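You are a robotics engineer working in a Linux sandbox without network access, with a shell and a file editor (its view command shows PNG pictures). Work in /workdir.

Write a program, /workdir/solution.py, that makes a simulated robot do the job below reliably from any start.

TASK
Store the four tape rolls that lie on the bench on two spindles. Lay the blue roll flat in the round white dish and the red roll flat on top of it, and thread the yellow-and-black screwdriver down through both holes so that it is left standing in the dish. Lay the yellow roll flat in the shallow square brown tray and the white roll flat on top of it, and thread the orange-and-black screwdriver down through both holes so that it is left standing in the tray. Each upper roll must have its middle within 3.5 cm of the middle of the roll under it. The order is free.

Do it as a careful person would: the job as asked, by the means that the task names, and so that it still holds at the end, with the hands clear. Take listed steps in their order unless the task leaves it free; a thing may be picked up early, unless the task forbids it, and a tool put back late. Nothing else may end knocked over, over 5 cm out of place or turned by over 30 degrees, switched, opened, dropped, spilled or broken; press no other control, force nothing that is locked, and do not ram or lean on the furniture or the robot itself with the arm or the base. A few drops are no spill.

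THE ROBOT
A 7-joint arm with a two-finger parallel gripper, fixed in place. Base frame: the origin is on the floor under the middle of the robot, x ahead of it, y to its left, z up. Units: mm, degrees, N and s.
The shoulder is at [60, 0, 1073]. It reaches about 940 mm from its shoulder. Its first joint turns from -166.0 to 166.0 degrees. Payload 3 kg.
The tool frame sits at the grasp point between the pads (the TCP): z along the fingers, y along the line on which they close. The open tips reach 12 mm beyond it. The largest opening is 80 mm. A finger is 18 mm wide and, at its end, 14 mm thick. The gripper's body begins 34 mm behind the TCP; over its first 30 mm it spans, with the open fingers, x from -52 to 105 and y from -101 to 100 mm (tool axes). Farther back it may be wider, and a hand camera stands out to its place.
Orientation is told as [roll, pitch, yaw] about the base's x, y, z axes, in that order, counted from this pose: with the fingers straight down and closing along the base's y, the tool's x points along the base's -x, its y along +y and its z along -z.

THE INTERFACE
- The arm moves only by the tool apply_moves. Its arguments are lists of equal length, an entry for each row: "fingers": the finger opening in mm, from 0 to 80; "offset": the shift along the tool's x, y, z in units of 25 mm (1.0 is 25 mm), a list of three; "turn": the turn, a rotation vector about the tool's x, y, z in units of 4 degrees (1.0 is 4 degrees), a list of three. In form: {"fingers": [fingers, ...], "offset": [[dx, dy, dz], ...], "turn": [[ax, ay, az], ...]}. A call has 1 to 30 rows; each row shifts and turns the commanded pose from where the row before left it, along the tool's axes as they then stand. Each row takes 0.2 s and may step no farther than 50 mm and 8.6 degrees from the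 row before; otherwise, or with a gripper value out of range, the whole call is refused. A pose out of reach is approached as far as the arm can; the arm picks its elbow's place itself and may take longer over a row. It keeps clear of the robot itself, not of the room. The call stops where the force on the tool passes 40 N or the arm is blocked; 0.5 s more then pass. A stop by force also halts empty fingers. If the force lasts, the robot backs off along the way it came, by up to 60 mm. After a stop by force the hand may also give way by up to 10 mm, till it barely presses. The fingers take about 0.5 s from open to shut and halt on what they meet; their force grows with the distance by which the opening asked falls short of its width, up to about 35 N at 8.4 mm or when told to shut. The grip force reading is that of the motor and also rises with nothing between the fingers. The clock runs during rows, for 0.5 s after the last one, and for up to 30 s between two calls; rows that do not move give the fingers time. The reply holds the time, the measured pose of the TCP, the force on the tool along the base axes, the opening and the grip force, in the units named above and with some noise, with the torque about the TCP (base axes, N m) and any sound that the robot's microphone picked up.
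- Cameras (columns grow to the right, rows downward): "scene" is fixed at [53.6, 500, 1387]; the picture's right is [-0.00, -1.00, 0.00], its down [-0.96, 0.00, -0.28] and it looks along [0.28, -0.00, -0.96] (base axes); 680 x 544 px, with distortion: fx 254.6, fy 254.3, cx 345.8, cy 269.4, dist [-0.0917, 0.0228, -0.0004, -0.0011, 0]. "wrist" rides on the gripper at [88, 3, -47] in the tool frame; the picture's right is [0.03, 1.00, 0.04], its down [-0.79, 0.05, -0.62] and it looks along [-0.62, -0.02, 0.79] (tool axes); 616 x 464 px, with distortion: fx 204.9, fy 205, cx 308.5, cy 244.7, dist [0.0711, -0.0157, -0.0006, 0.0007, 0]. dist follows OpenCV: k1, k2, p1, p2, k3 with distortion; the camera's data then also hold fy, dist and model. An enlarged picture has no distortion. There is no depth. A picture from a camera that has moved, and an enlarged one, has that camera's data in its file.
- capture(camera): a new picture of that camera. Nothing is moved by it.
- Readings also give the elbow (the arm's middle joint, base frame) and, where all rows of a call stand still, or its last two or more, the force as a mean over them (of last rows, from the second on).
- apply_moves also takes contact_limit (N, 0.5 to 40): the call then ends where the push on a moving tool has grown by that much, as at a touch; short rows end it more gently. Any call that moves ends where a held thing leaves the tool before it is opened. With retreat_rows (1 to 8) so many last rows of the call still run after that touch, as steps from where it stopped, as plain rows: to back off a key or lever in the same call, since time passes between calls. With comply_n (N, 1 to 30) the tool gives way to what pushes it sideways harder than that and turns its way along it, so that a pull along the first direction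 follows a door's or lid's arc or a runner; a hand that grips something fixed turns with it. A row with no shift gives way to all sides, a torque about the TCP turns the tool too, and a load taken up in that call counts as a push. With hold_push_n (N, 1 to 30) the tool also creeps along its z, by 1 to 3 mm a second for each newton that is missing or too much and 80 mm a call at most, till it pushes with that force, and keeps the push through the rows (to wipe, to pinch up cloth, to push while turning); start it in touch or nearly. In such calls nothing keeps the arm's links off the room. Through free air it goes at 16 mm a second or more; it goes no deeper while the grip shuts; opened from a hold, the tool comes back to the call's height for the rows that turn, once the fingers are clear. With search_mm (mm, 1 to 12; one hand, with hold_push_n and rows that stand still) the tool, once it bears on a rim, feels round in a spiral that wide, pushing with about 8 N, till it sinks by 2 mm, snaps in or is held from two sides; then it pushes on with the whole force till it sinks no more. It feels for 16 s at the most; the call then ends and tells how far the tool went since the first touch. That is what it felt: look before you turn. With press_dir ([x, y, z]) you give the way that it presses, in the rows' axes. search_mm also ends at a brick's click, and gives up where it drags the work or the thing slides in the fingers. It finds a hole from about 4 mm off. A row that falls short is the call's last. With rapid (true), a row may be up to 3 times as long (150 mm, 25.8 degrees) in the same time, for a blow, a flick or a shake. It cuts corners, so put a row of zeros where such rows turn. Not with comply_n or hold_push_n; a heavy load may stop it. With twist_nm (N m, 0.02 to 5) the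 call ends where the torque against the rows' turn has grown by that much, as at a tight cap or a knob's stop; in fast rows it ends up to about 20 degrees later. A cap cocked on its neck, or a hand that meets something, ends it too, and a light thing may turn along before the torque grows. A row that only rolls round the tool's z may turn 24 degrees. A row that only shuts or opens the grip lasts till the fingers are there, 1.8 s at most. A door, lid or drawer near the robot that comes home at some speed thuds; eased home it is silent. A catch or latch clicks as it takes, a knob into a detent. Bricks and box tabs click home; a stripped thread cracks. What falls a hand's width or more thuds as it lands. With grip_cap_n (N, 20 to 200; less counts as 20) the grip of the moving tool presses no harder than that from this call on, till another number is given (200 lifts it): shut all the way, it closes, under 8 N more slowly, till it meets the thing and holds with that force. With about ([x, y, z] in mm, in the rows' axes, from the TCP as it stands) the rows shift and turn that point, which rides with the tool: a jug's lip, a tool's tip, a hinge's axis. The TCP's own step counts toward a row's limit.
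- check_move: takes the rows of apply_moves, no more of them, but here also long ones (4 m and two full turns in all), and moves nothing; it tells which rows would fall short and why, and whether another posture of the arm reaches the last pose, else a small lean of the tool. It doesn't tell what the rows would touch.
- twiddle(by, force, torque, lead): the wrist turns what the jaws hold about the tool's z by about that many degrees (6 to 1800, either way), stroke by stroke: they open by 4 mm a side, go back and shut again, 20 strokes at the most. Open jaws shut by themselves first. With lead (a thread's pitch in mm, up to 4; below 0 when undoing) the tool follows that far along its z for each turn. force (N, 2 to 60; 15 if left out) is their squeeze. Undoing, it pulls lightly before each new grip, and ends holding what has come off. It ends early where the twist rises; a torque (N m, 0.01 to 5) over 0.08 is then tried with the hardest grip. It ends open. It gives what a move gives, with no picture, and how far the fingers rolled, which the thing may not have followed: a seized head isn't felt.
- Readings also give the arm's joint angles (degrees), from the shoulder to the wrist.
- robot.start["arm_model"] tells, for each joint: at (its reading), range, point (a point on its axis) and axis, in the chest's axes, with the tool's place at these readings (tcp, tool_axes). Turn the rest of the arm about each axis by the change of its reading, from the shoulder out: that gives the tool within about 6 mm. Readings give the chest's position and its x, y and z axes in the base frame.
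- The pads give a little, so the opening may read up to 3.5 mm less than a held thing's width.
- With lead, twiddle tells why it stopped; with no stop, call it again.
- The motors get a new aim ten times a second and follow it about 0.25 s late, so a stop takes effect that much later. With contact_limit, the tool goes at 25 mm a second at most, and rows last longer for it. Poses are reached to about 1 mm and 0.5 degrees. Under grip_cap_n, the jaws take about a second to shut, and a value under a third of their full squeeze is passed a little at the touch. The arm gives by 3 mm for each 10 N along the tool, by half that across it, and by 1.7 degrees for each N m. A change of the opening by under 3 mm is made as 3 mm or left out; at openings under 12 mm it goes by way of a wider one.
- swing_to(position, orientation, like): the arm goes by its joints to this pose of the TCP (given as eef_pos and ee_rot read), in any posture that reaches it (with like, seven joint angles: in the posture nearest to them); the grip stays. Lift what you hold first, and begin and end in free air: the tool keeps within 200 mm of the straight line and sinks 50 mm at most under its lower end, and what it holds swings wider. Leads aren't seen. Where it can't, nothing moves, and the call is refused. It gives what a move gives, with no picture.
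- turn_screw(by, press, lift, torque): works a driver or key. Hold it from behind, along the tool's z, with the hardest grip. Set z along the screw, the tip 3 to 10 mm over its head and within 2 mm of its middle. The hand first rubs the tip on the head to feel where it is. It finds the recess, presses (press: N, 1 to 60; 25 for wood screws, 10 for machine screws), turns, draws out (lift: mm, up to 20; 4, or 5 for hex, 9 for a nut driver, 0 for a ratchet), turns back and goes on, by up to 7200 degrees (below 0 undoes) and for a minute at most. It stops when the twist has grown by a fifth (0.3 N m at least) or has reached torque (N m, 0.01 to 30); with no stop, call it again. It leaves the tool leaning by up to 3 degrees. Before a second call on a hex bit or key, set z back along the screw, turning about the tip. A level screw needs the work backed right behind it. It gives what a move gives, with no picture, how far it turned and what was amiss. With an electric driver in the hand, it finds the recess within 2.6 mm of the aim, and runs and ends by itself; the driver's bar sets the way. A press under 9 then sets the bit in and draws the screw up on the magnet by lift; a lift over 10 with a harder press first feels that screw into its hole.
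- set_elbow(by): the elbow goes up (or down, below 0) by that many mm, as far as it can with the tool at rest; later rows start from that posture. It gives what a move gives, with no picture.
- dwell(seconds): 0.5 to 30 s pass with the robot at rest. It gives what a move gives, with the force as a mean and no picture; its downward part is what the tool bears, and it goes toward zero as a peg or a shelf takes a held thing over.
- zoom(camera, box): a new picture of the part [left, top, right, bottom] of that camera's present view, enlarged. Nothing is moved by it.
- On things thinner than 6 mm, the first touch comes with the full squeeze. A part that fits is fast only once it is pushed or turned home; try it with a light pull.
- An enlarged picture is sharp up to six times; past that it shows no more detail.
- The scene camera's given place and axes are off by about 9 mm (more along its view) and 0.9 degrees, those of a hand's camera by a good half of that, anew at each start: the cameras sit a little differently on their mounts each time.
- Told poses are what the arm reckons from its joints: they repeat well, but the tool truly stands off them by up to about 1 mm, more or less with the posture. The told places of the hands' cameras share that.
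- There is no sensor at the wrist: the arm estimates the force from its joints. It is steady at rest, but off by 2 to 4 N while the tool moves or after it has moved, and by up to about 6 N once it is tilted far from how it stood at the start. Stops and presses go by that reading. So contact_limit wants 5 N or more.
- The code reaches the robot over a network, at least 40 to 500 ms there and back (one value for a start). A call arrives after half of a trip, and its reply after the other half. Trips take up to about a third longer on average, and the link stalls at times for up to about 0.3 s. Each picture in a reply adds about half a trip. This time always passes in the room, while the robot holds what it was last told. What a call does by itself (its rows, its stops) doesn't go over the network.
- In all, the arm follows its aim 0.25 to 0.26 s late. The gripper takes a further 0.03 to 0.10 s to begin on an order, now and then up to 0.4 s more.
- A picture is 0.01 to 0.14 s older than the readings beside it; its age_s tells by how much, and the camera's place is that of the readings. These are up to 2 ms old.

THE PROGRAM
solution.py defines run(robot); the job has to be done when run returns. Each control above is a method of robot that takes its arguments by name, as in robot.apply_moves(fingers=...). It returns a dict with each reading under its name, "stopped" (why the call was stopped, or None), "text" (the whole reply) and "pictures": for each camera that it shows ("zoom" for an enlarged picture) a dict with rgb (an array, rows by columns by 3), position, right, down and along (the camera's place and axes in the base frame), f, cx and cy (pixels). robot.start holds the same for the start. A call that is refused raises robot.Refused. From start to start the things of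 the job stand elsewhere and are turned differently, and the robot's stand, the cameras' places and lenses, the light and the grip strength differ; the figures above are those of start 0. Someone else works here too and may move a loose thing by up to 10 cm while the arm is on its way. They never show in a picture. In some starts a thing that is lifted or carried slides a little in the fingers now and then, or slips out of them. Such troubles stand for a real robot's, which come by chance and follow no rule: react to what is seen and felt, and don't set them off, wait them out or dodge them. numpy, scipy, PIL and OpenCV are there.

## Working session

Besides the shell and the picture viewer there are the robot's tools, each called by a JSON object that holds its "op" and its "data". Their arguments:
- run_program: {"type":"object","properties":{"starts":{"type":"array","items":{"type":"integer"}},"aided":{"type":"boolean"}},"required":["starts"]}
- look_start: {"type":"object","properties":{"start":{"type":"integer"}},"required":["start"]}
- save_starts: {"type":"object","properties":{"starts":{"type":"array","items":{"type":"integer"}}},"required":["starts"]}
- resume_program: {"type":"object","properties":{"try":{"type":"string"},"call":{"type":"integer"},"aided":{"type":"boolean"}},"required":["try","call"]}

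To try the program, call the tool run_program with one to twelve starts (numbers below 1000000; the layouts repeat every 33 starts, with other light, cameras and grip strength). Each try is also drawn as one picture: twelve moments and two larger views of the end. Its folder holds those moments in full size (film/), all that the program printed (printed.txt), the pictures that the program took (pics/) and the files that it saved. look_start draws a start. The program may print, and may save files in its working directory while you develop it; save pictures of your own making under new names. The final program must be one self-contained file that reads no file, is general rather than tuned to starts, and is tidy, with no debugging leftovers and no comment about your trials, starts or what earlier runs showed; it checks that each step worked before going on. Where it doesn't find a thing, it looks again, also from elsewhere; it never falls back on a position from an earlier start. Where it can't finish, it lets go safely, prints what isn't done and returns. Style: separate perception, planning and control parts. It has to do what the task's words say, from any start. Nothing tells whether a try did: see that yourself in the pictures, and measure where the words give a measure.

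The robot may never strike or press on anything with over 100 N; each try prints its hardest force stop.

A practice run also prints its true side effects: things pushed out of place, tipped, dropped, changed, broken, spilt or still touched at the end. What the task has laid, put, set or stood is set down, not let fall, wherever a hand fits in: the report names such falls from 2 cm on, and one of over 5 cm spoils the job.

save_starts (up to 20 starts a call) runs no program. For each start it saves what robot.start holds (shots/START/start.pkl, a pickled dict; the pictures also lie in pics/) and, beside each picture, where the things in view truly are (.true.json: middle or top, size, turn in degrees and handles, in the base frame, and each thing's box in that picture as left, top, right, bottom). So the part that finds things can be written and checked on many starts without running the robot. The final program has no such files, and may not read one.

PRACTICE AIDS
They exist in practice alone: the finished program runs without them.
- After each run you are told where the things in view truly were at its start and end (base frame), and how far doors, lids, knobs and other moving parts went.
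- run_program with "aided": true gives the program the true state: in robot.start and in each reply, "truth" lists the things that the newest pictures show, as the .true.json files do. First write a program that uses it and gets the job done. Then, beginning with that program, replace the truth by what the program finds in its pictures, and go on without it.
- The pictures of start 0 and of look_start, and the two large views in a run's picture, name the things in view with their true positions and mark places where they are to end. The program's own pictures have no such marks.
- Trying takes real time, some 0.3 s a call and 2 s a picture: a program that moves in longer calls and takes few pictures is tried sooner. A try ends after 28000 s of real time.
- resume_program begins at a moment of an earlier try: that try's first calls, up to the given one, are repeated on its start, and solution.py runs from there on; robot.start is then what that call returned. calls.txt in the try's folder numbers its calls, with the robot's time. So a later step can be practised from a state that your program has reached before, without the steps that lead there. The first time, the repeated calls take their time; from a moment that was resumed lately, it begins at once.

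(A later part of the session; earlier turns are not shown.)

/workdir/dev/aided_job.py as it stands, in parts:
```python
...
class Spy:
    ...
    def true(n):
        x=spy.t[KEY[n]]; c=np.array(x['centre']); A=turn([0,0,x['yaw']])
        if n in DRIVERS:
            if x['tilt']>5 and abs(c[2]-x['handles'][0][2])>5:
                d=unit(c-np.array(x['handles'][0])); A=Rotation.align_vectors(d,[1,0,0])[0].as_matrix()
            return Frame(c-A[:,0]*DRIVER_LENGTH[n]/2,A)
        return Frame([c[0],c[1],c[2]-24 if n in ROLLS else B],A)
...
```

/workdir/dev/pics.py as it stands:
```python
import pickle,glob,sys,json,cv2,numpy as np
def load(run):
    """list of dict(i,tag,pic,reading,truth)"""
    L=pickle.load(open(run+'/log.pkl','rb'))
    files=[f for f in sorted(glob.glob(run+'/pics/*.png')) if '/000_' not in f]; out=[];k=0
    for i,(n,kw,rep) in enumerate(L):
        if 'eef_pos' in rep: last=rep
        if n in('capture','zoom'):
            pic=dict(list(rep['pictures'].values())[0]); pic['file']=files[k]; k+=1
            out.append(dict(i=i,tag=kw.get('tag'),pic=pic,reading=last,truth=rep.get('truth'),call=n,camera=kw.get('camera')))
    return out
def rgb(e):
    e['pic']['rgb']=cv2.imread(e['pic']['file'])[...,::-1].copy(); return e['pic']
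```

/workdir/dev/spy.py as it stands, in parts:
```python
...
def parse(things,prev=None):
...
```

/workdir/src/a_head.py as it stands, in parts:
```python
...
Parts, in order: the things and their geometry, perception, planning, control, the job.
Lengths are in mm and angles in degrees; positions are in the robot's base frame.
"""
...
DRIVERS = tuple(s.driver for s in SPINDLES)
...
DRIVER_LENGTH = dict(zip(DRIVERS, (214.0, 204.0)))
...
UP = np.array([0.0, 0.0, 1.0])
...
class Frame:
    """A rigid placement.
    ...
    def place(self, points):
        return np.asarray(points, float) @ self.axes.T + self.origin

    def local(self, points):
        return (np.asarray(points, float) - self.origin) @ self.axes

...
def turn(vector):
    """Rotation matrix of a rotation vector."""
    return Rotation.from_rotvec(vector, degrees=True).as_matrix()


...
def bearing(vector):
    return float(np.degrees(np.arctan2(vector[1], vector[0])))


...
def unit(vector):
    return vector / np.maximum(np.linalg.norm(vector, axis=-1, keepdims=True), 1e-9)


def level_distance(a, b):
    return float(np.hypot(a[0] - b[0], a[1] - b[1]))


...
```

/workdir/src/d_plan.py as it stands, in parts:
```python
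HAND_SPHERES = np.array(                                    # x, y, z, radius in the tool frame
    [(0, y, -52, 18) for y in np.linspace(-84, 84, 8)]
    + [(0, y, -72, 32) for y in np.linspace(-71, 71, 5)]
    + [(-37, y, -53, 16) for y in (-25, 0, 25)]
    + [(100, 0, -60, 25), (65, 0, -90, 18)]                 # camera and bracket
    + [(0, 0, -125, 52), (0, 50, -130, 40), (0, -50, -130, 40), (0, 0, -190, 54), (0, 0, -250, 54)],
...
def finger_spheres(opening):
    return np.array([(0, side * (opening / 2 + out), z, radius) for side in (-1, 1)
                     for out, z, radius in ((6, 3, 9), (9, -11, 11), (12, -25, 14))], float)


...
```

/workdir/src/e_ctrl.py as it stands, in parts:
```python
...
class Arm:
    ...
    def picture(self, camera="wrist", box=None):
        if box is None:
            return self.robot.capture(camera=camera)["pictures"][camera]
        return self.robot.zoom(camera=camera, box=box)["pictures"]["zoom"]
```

View /workdir/view/s.png

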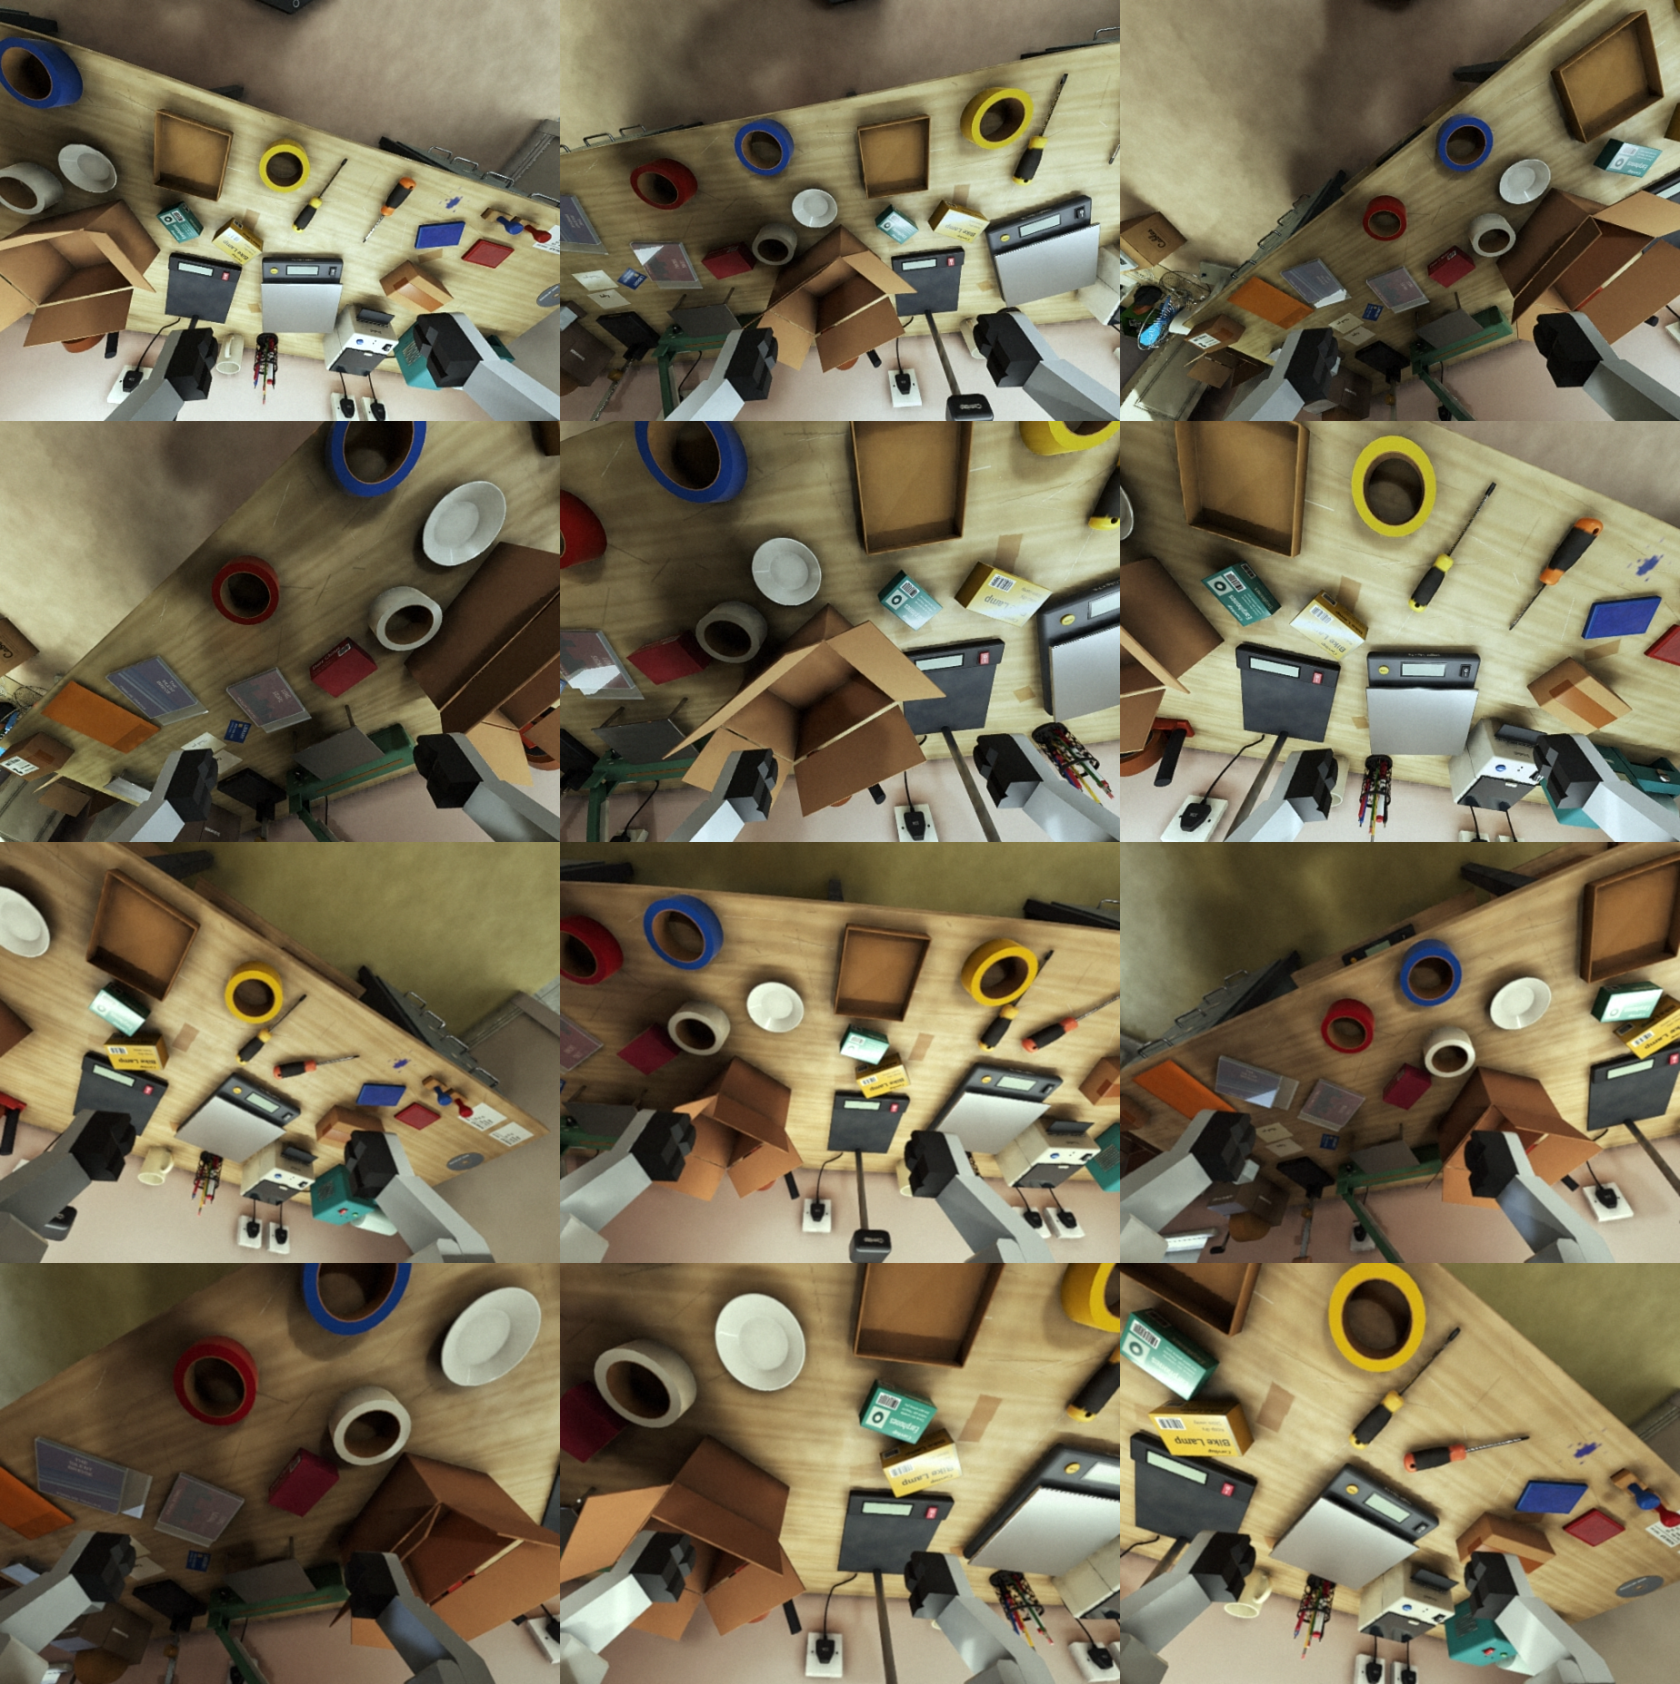

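View /workdir/runs/010_start28/film.png

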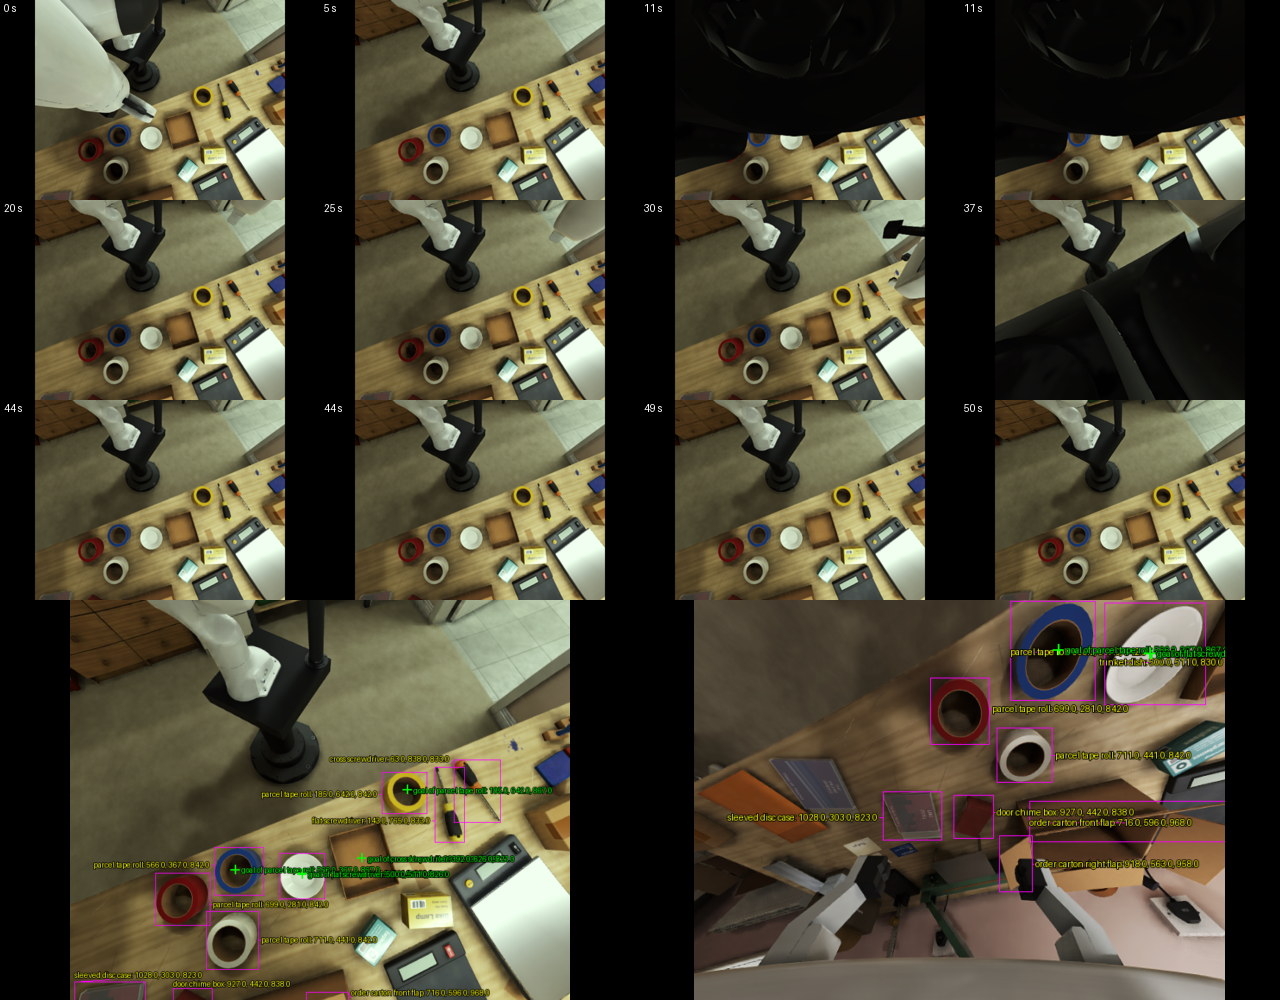

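```bash
cd /workdir
python3 -c "
import pickle
print({(c,p.get('model')) for s in range(33) for c,p in pickle.load(open(f'shots/{s}/start.pkl','rb'))['pictures'].items()})"
cat > src/b1_view.py <<'E'
# ======================================================================================
# Perception
# ======================================================================================

class View:
    """A picture together with the camera that took it.

    `mount` corrects the told place of the camera; `screen` are spheres (x, y, z, radius)
    round whatever the robot itself holds in front of the lens.
    """

    def __init__(self, picture, mount=None, screen=()):
        axes = np.column_stack([picture["right"], picture["down"], picture["along"]])
        self.told = Frame(picture["position"], Rotation.from_matrix(axes).as_matrix())
        self.camera = self.told @ mount if mount else self.told
        self.focus = np.array([picture["f"], picture.get("fy", picture["f"])])
        self.centre = np.array([picture["cx"], picture["cy"]]) - 0.5
        self.distortion = np.array(picture.get("dist", np.zeros(5)), float)
        self.rgb = cv2.GaussianBlur(np.asarray(picture["rgb"], np.float32), (0, 0), 0.6)
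        self.clear = np.pad(np.ones(np.subtract(self.rgb.shape[:2], 4), np.float32), 2)
        self.hide(screen)

    def hide(self, spheres):
        rows, columns = self.clear.shape
        grid = np.mgrid[:rows:4, :columns:4][::-1].transpose(1, 2, 0) + 1.5
        flat = cv2.undistortPoints(((grid - self.centre) / self.focus).reshape(-1, 1, 2),
                                   np.eye(3), self.distortion).reshape(grid.shape)
        rays = unit(np.dstack([flat, np.ones(grid.shape[:2])]))
        clear = np.ones(grid.shape[:2], np.float32)
        for sphere in spheres:
            middle = self.camera.local(sphere[:3])
            clear[rays @ middle > np.sqrt(max(middle @ middle - sphere[3] ** 2, 0))] = 0
        self.clear = self.clear * cv2.resize(clear, (columns, rows))

    def project(self, points):
        x, y, depth = np.moveaxis(self.camera.local(points), -1, 0)
        x, y = x / np.maximum(depth, 1e-3), y / np.maximum(depth, 1e-3)
        k1, k2, p1, p2, k3 = self.distortion
        square = np.minimum(x * x + y * y, 4.0)
        factor = 1 + square * (k1 + square * (k2 + square * k3)) + np.clip(2 * (p1 * y + p2 * x), -0.1, 0.1)
        return np.stack([x * factor + p2 * square, y * factor + p1 * square], -1) * self.focus + self.centre

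    def read(self, pixels):
        """Colours at pixel positions [..., 2], and which of them are in clear view."""
        grid = np.clip(pixels, -9, 9999).reshape(len(pixels), -1, 2).astype(np.float32)
        rgb = cv2.remap(self.rgb, grid, None, cv2.INTER_LINEAR, borderMode=cv2.BORDER_REPLICATE)
        clear = cv2.remap(self.clear, grid, None, cv2.INTER_LINEAR) > 0.99
        return rgb.reshape(pixels.shape[:-1] + (3,)), clear.reshape(pixels.shape[:-1])

    def colours(self, points):
        return self.read(self.project(points))


def tone(rgb):
    """Colours on a scale on which a change of exposure is a mere offset."""
    return np.log(rgb + 18.0)


def level_grid(frame, x_range, y_range, step):
    """Points [rows, columns, 3] in the frame's xy plane; x runs along the columns."""
    x, y = np.meshgrid(np.arange(*x_range, step), np.arange(*y_range, step))
    return frame.place(np.dstack([x, y, np.zeros_like(x)]))


def stereo_points(views):
    """Points on edges and texture, from views that differ from the first by a level shift."""
    first, depth, step = views[0].camera, 400.0, 2.0
    plane = Frame(first.origin - depth * UP, turn(bearing(first.axes[:, 2]) * UP))
    grid = level_grid(plane, (-130, 830), (-580, 580), step)

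    def detail(view):
        rgb, clear = view.colours(grid)
        smooth = [cv2.GaussianBlur(tone(rgb), (0, 0), sigma) for sigma in (0.7, 2.0)]
        return np.dstack([smooth[0] - smooth[1], cv2.erode(clear.astype(np.float32), np.ones((7, 7)))])

    def pooled(image):
        return cv2.GaussianBlur(cv2.transform(image * image, np.float32([[1, 1, 1, 0]])), (0, 0), 2.0)

    reference, *others = map(detail, views)
    energy = pooled(reference)
    baselines = [(view.camera.origin - first.origin) @ plane.axes / step for view in views[1:]]
    nearness = np.arange(0.6, 3.0, 0.6 / np.linalg.norm(baselines[0]))     # depth / distance
    costs = np.zeros((len(nearness),) + energy.shape, np.float32)
    for (cost, near), (other, baseline) in product(zip(costs, nearness), zip(others, baselines)):
        moved = cv2.warpAffine(other, np.column_stack([np.eye(2), (near - 1) * baseline[:2]]), energy.shape[::-1])
        mismatch = pooled(moved - reference) / (energy + pooled(moved) + 1e-6)
        cost += np.where(moved[..., 3] > 0.99, mismatch, 0.3) / len(others)
    best = costs.argmin(0)
    inside = (best > 0) & (best < len(nearness) - 1)
    before, least, after = (np.take_along_axis(costs, np.clip(best + k, 0, len(costs) - 1)[None], 0)[0]
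                            for k in (-1, 0, 1))
    costs[np.abs(np.arange(len(costs), dtype=np.int16)[:, None, None] - best.astype(np.int16)) <= 5] = np.inf
    near = nearness[best] + (nearness[1] - nearness[0]) * (before - after) / (2 * (before + after - 2 * least) + 1e-6)
    points = first.origin + (grid - first.origin) / near[..., None]
    return points, least, costs.min(0), energy, inside & (reference[..., 3] > 0.99), best


E
cat > dev/build.sh <<'E'
cd /workdir; cat src/a_head.py src/b*_*.py src/c_kin.py src/d_plan.py src/e_ctrl.py $(ls src/f_*.py 2>/dev/null) > dev/S.py
E
sh dev/build.sh
cat > dev/t_stereo.py <<'E'
import sys,time,pickle; sys.path.insert(0,'dev')
import pics,cv2,numpy as np,S
for s in (8,17,28,20,5,19):
    L=pics.load(f'runs/010_start{s}'); out=[]
    for k in range(0,24,4):
        V=[]
        for e in L[k:k+4]:
            r=e['reading']; T=S.Frame(r['eef_pos'],S.Rotation.from_euler('xyz',r['ee_rot'],degrees=True).as_matrix()@S.FINGERS_DOWN)
            sp=np.vstack([S.finger_spheres(80),S.HAND_SPHERES[:13]]); sp=np.c_[T.place(sp[:,:3]),sp[:,3]+4]
            V.append(S.View(pics.rgb(e),None,sp))
        t=time.time(); out.append([np.float32(x) if x.dtype==float else x for x in S.stereo_points(V)])
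    print(s,time.time()-t); pickle.dump(out,open(f'/tmp/st{s}.pkl','wb'))
E
python3 dev/t_stereo.py; python3 - <<'E'
import pickle
L=pickle.load(open('/workdir/runs/010_start8/log.pkl','rb'))
d={x['name']:x for n,k,r in L for x in r.get('truth',[])}
for k in d:
    if 'carton' in k or 'scale' in k: print(d[k])
print(list(d))
E
```

```text
{('scene', 'radial'), ('wrist', 'radial')}
8 1.0368430614471436
17 1.077099323272705
28 1.0888173580169678
20 1.2337064743041992
5 1.2548820972442627
19 0.9813332557678223
{'name': 'order carton left flap', 'centre': [647.0, 585.0, 963.0], 'handles': [[621.0, 589.0, 975.0]], 'moves': 'turns', 'axis': [-0.17, -0.99, 0.0], 'pivot': [684.0, 578.0, 945.0], 'now': 154.8, 'shut_open': [0.0, 170.0]}
{'name': 'order carton front flap', 'centre': [793.0, 451.0, 984.0], 'handles': [[791.0, 436.0, 1009.0]], 'moves': 'turns', 'axis': [0.99, -0.17, 0.0], 'pivot': [797.0, 472.0, 949.0], 'now': 122.2, 'shut_open': [0.0, 170.0]}
{'name': 'order carton right flap', 'centre': [962.0, 530.0, 980.0], 'handles': [[977.0, 527.0, 1005.0]], 'moves': 'turns', 'axis': [0.17, 0.99, 0.0], 'pivot': [940.0, 534.0, 945.0], 'now': 122.4, 'shut_open': [0.0, 170.0]}
{'name': 'order carton back flap', 'centre': [830.0, 660.0, 985.0], 'handles': [[832.0, 675.0, 1010.0]], 'moves': 'turns', 'axis': [-0.99, 0.17, 0.0], 'pivot': [826.0, 640.0, 949.0], 'now': 120.3, 'shut_open': [0.0, 170.0]}
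{'name': 'order carton', 'centre': [812.0, 556.0, 883.0], 'size': [260.0, 170.0, 120.0], 'yaw': -10.0, 'tilt': 0, 'foot_top_z': [823.0, 943.0]}
{'name': 'postal scale tare button', 'centre': [436.0, 840.0, 853.0], 'handles': [[436.0, 840.0, 856.0]], 'moves': 'slides', 'axis': [0.0, 0.0, -1.0], 'now': -0.0, 'shut_open': [0.0, 3.0]}
{'name': 'postal scale power switch', 'centre': [288.0, 912.0, 854.0], 'handles': [[288.0, 911.0, 858.0]], 'moves': 'turns', 'axis': [-0.9, 0.44, 0.0], 'pivot': [288.0, 913.0, 851.0], 'now': -10.0, 'shut_open': [-10.0, 10.0]}
['parcel tape roll', 'trinket dish', 'flat screwdriver', 'brown tray', 'cross screwdriver', 'order carton left flap', 'order carton front flap', 'tray', 'door chime box', 'order carton right flap', 'sleeved disc case', 'earphones box', 'order carton back flap', 'order carton', 'bike lamp box', 'postal scale tare button', 'barcode scanner power switch', 'postal scale power switch']
```

```bash
cd /workdir && cat > dev/flaps.py <<'E'
import pickle,json,glob,numpy as np
def flaps(run=None,s=None):
    d={}
    if s is not None:
        for f in glob.glob(f'/workdir/shots/{s%33}/pics/*.true.json'): d.update({x['name']:x for x in json.load(open(f))['things']})
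    if run: d.update({x['name']:x for n,k,r in pickle.load(open(run+'/log.pkl','rb'))[::-1] for x in r.get('truth',[])})
    out=[]
    for k,x in d.items():
        if 'flap' in k:
            p=np.array(x['pivot']);a=np.array(x['axis']);u=np.array(x['handles'][0])-p;u*=83/np.linalg.norm(u);h=130 if('front' in k or 'back' in k) else 83
            out.append(np.array([p-a*h,p+a*h,p+a*h+u,p-a*h+u]))
    return out
E
cat > dev/t_st2.py <<'E'
import sys,pickle; sys.path.insert(0,'dev')
import cv2,numpy as np,truth,flaps
rows=[]
for s in map(int,sys.argv[1:]):
    out=pickle.load(open(f'/tmp/st{s}.pkl','rb')); T=truth.load(s); B=T['dish']['foot_top_z'][0]; F=flaps.flaps(f'runs/010_start{s}',s); row=[]
    c=np.array(T['dish']['centre'][:2])+([0,100] if s!=5 else [100,100])
    px=lambda p:((np.asarray(p)[...,:2]-c)*[1,-1]/2.2+280).astype(np.int32)
    for part in(out[:3],out[3:]):
        im=np.zeros((560,560,3),np.uint8); P=[]
        for pts,least,second,en,ok,best in part:
            g=ok&(least<0.16)&(second>least*1.5+0.08)&(en>0.0006); P.append(pts[g])
            z=pts[g][:,2]; h,e=np.histogram(z,np.arange(600,1100,4)); print(round(np.median(z[abs(z-e[h.argmax()]-2)<8])-B,1),end=' ')
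        P=np.vstack(P); P=P[np.argsort(P[:,2])]; P=P[P[:,2]>B-20]; u=px(P); k=((u>=0)&(u<560)).all(1)
        for f in F: cv2.polylines(im,[px(f)],True,(255,255,255))
        col=cv2.applyColorMap(np.clip((P[:,2]-B)*1.2,0,255).astype(np.uint8)[None],cv2.COLORMAP_JET)[0]; col[P[:,2]<B+15]=50
        im[u[k,1],u[k,0]]=col[k]
        for p,cc in zip(u[P[:,2]>B+62],col[P[:,2]>B+62]): cv2.circle(im,tuple(map(int,p)),1,tuple(map(int,cc)),-1)
        row.append(im)
    rows.append(np.vstack(row)); print()
cv2.imwrite('view/s.png',np.hstack(rows))
E
python3 dev/t_st2.py 8 17 28
```

```text
6.6 3.9 2.4 4.5 7.2 4.9 
2.2 2.0 5.1 2.3 2.4 1.7 
-7.7 -4.0 -0.3 3.8 -3.3 -7.1 
```

View /workdir/view/s.png

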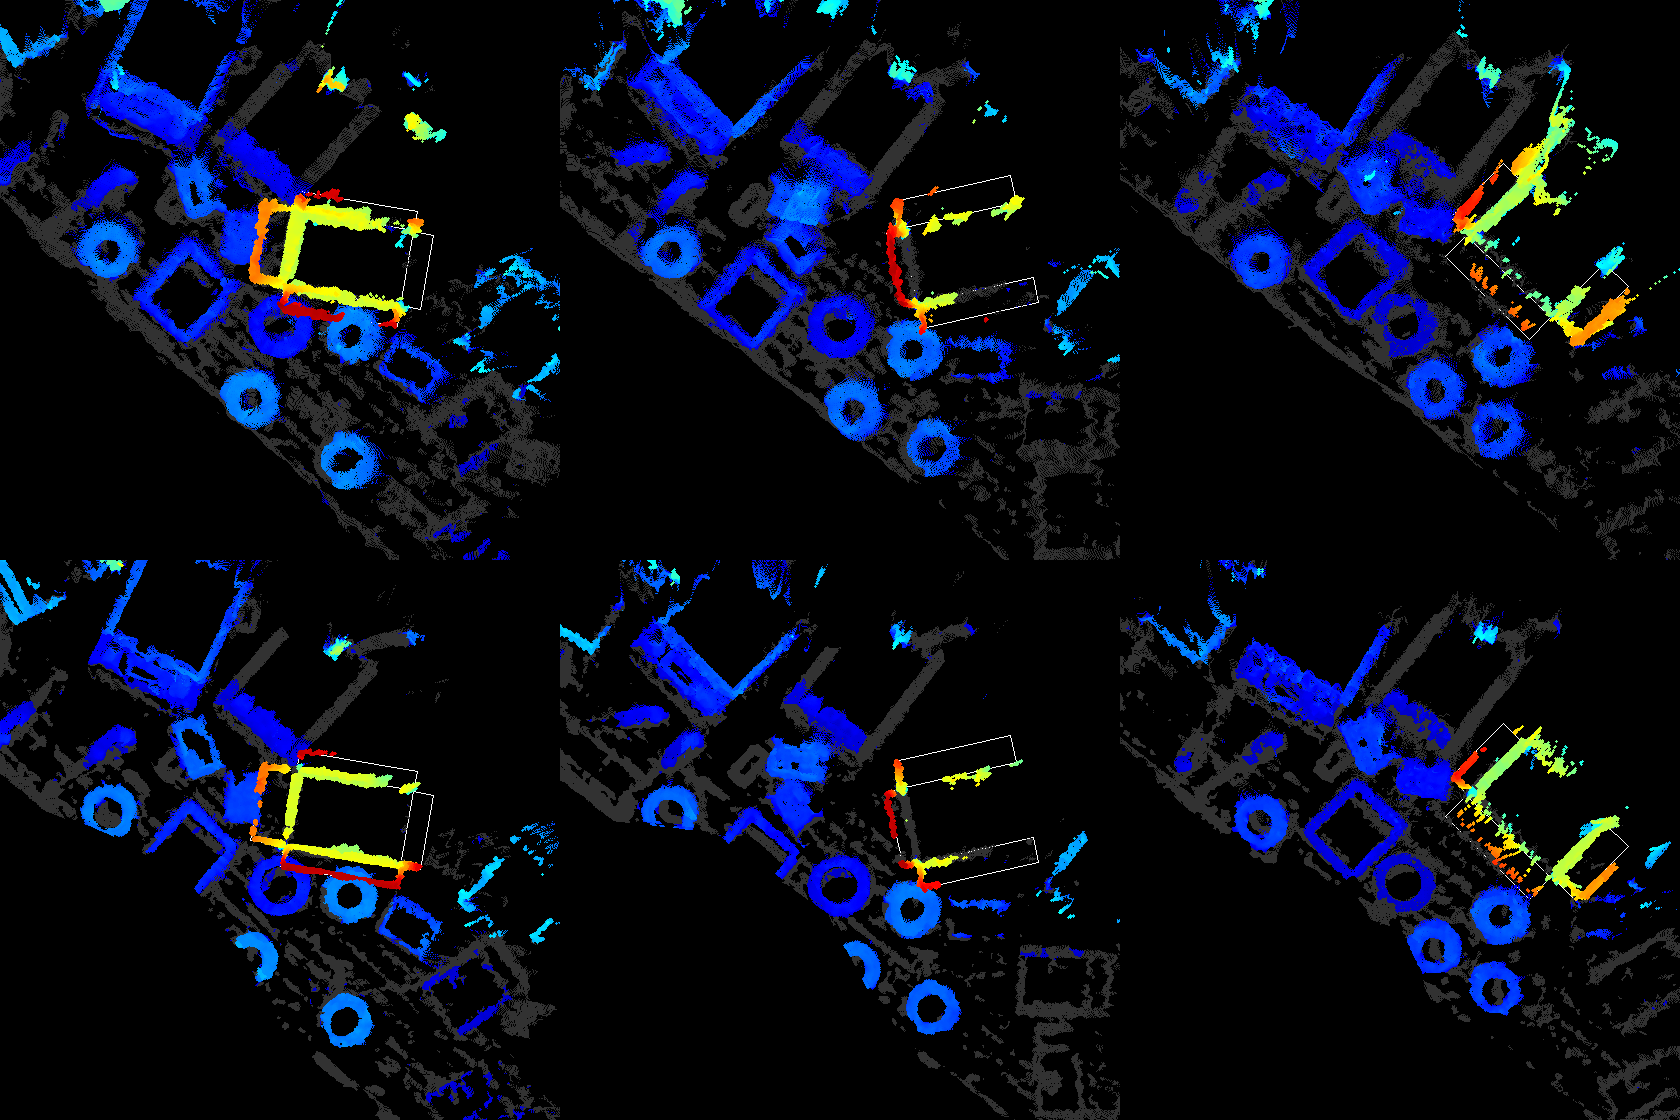

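```bash
cd /workdir && sed -i 's/g=ok&(least<0.16)&(second>least\*1.5+0.08)&(en>0.0006);/g=ok\&(least<0.3)\&(second>least*1.3+0.05); d=np.where(g,best,-99).astype(np.int16); cv2.filterSpeckles(d,-99,40,1); g=d>0;/' dev/t_st2.py && python3 dev/t_st2.py 17 28 5
```

```text
1.2 1.1 5.3 2.4 1.5 1.2 
-7.6 -4.8 -3.4 -4.3 -4.1 -7.3 
-9.9 -13.7 -14.0 -10.5 -10.6 -10.3 
```

View /workdir/view/s.png

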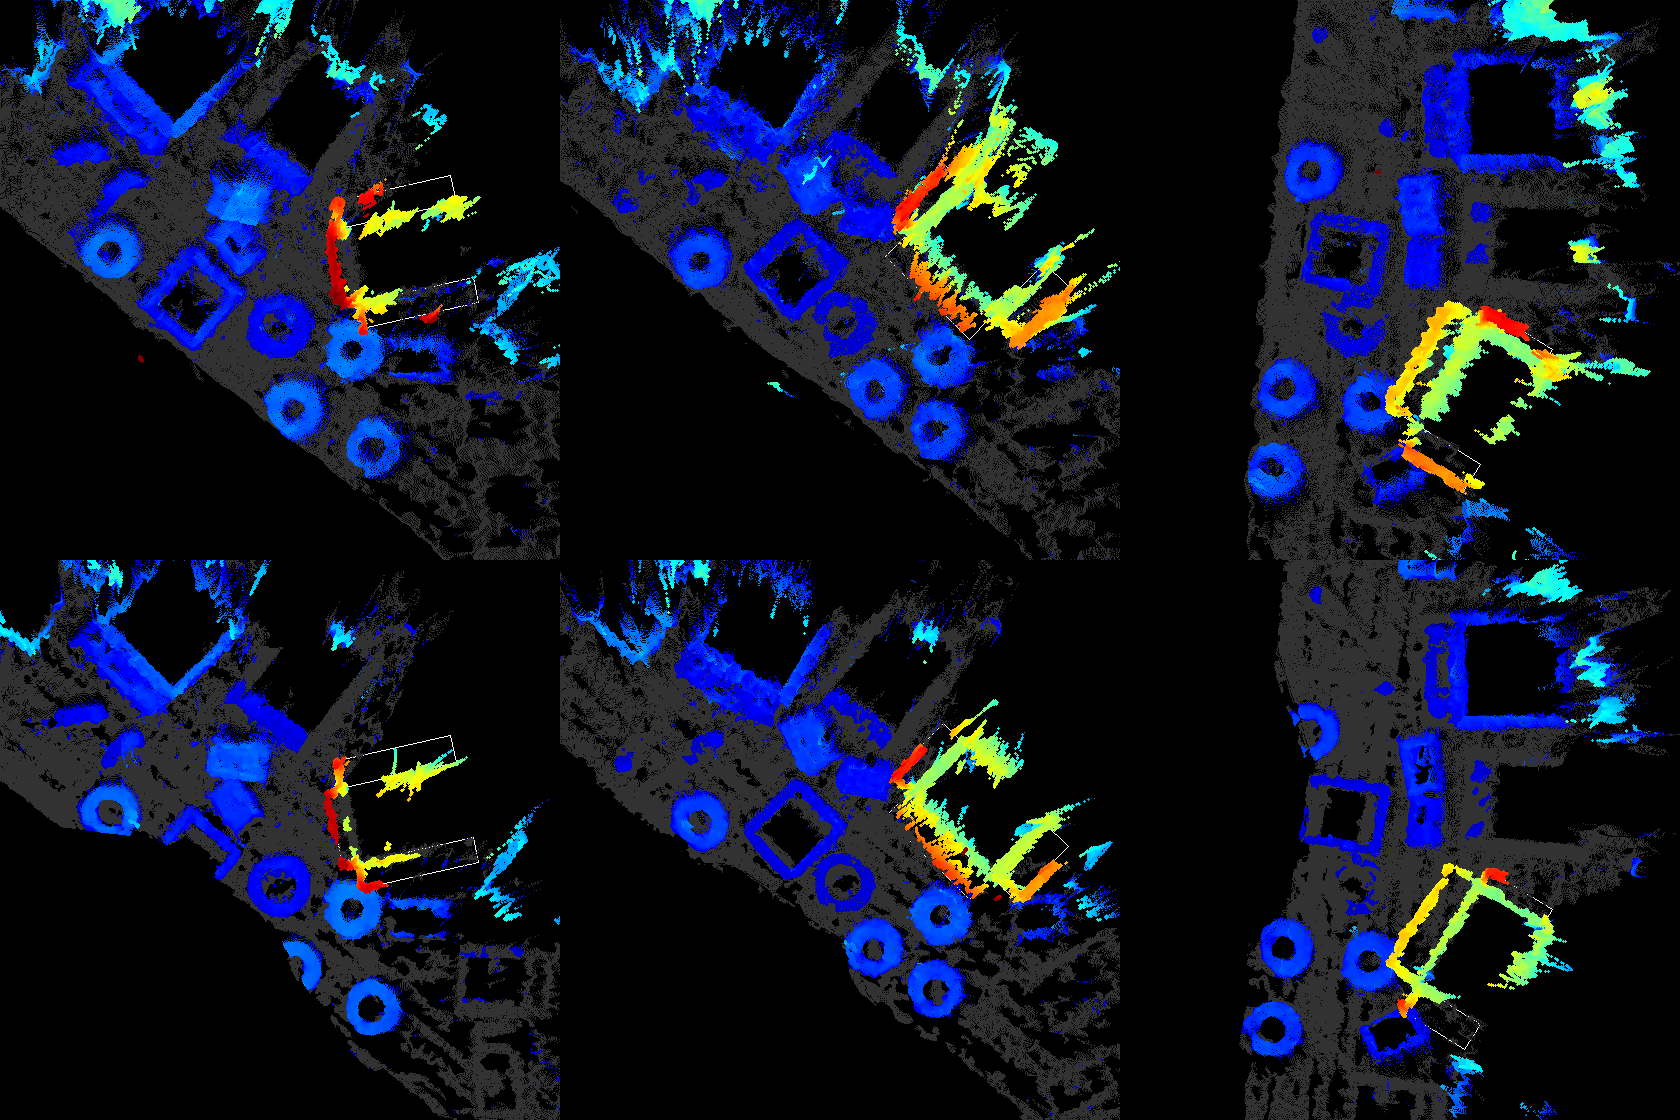

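```bash
cd /workdir && cat > dev/data.py <<'E'
import sys,glob; sys.path.insert(0,'/workdir/dev')
import pics,truth,cv2,numpy as np,S
KEY={'blue roll':'blue','red roll':'red','yellow roll':'yellow','white roll':'white',S.DISH:'dish',S.TRAY:'tray',S.DRIVERS[0]:'sy',S.DRIVERS[1]:'so'}
def tool(e):
    r=e['reading']; return S.Frame(r['eef_pos'],S.Rotation.from_euler('xyz',r['ee_rot'],degrees=True).as_matrix()@S.FINGERS_DOWN)
def view(e,mount=None):
    T=tool(e); sp=np.vstack([S.finger_spheres(e['reading']['width']),S.HAND_SPHERES[:13]]); sp=np.c_[T.place(sp[:,:3]),sp[:,3]+4]
    return S.View(pics.rgb(e),mount,sp)
def frames(t):
    B=t['dish']['foot_top_z'][0]; o={}
    for n,k in KEY.items():
        x=t[k]; c=np.array(x['centre']); A=S.turn([0,0,x['yaw']])
        o[n]=S.Frame(c-A[:,0]*S.DRIVER_LENGTH[n]/2,A) if n in S.DRIVERS else S.Frame([c[0],c[1],c[2]-24 if n in S.ROLLS else B],A)
    return o,B
def first(run):
    import pickle
    return frames(truth.parse(pickle.load(open(run+'/log.pkl','rb'))[0][2]['truth']))
E
python3 - <<'E'
import sys; sys.path.insert(0,'dev')
from data import *
rows=[]
for run in ['runs/010_start8','runs/010_start17','runs/010_start20','runs/010_start19','runs/009_start2']:
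    L=pics.load(run); F,B=first(run); row=[]
    for n in S.DRIVERS:
        c=F[n].place([90,0,0]); best=None
        for e in L[:26]:
            v=view(e); g=S.level_grid(F[n],(-20,230),(-35,35),4)
            if v.colours(g)[1].mean()>.93:
                d=S.level_distance(v.camera.origin,c)
                if best is None or d<best[0]: best=(d,v)
        v=best[1]; im=v.colours(S.level_grid(F[n],(-20,230),(-35,35),1/3))[0][...,::-1].astype(np.uint8).copy()
        for x in range(0,221,10): cv2.line(im,((x+20)*3,0),((x+20)*3,25 if x%50==0 else 12),(255,0,0))
        cv2.putText(im,str(F[n].local(v.camera.origin).round()),(400,200),0,.6,(255,255,255)); row.append(im)
    rows.append(np.hstack(row))
cv2.imwrite('view/s.png',np.vstack(rows))
E
```

```text
(no output)
```

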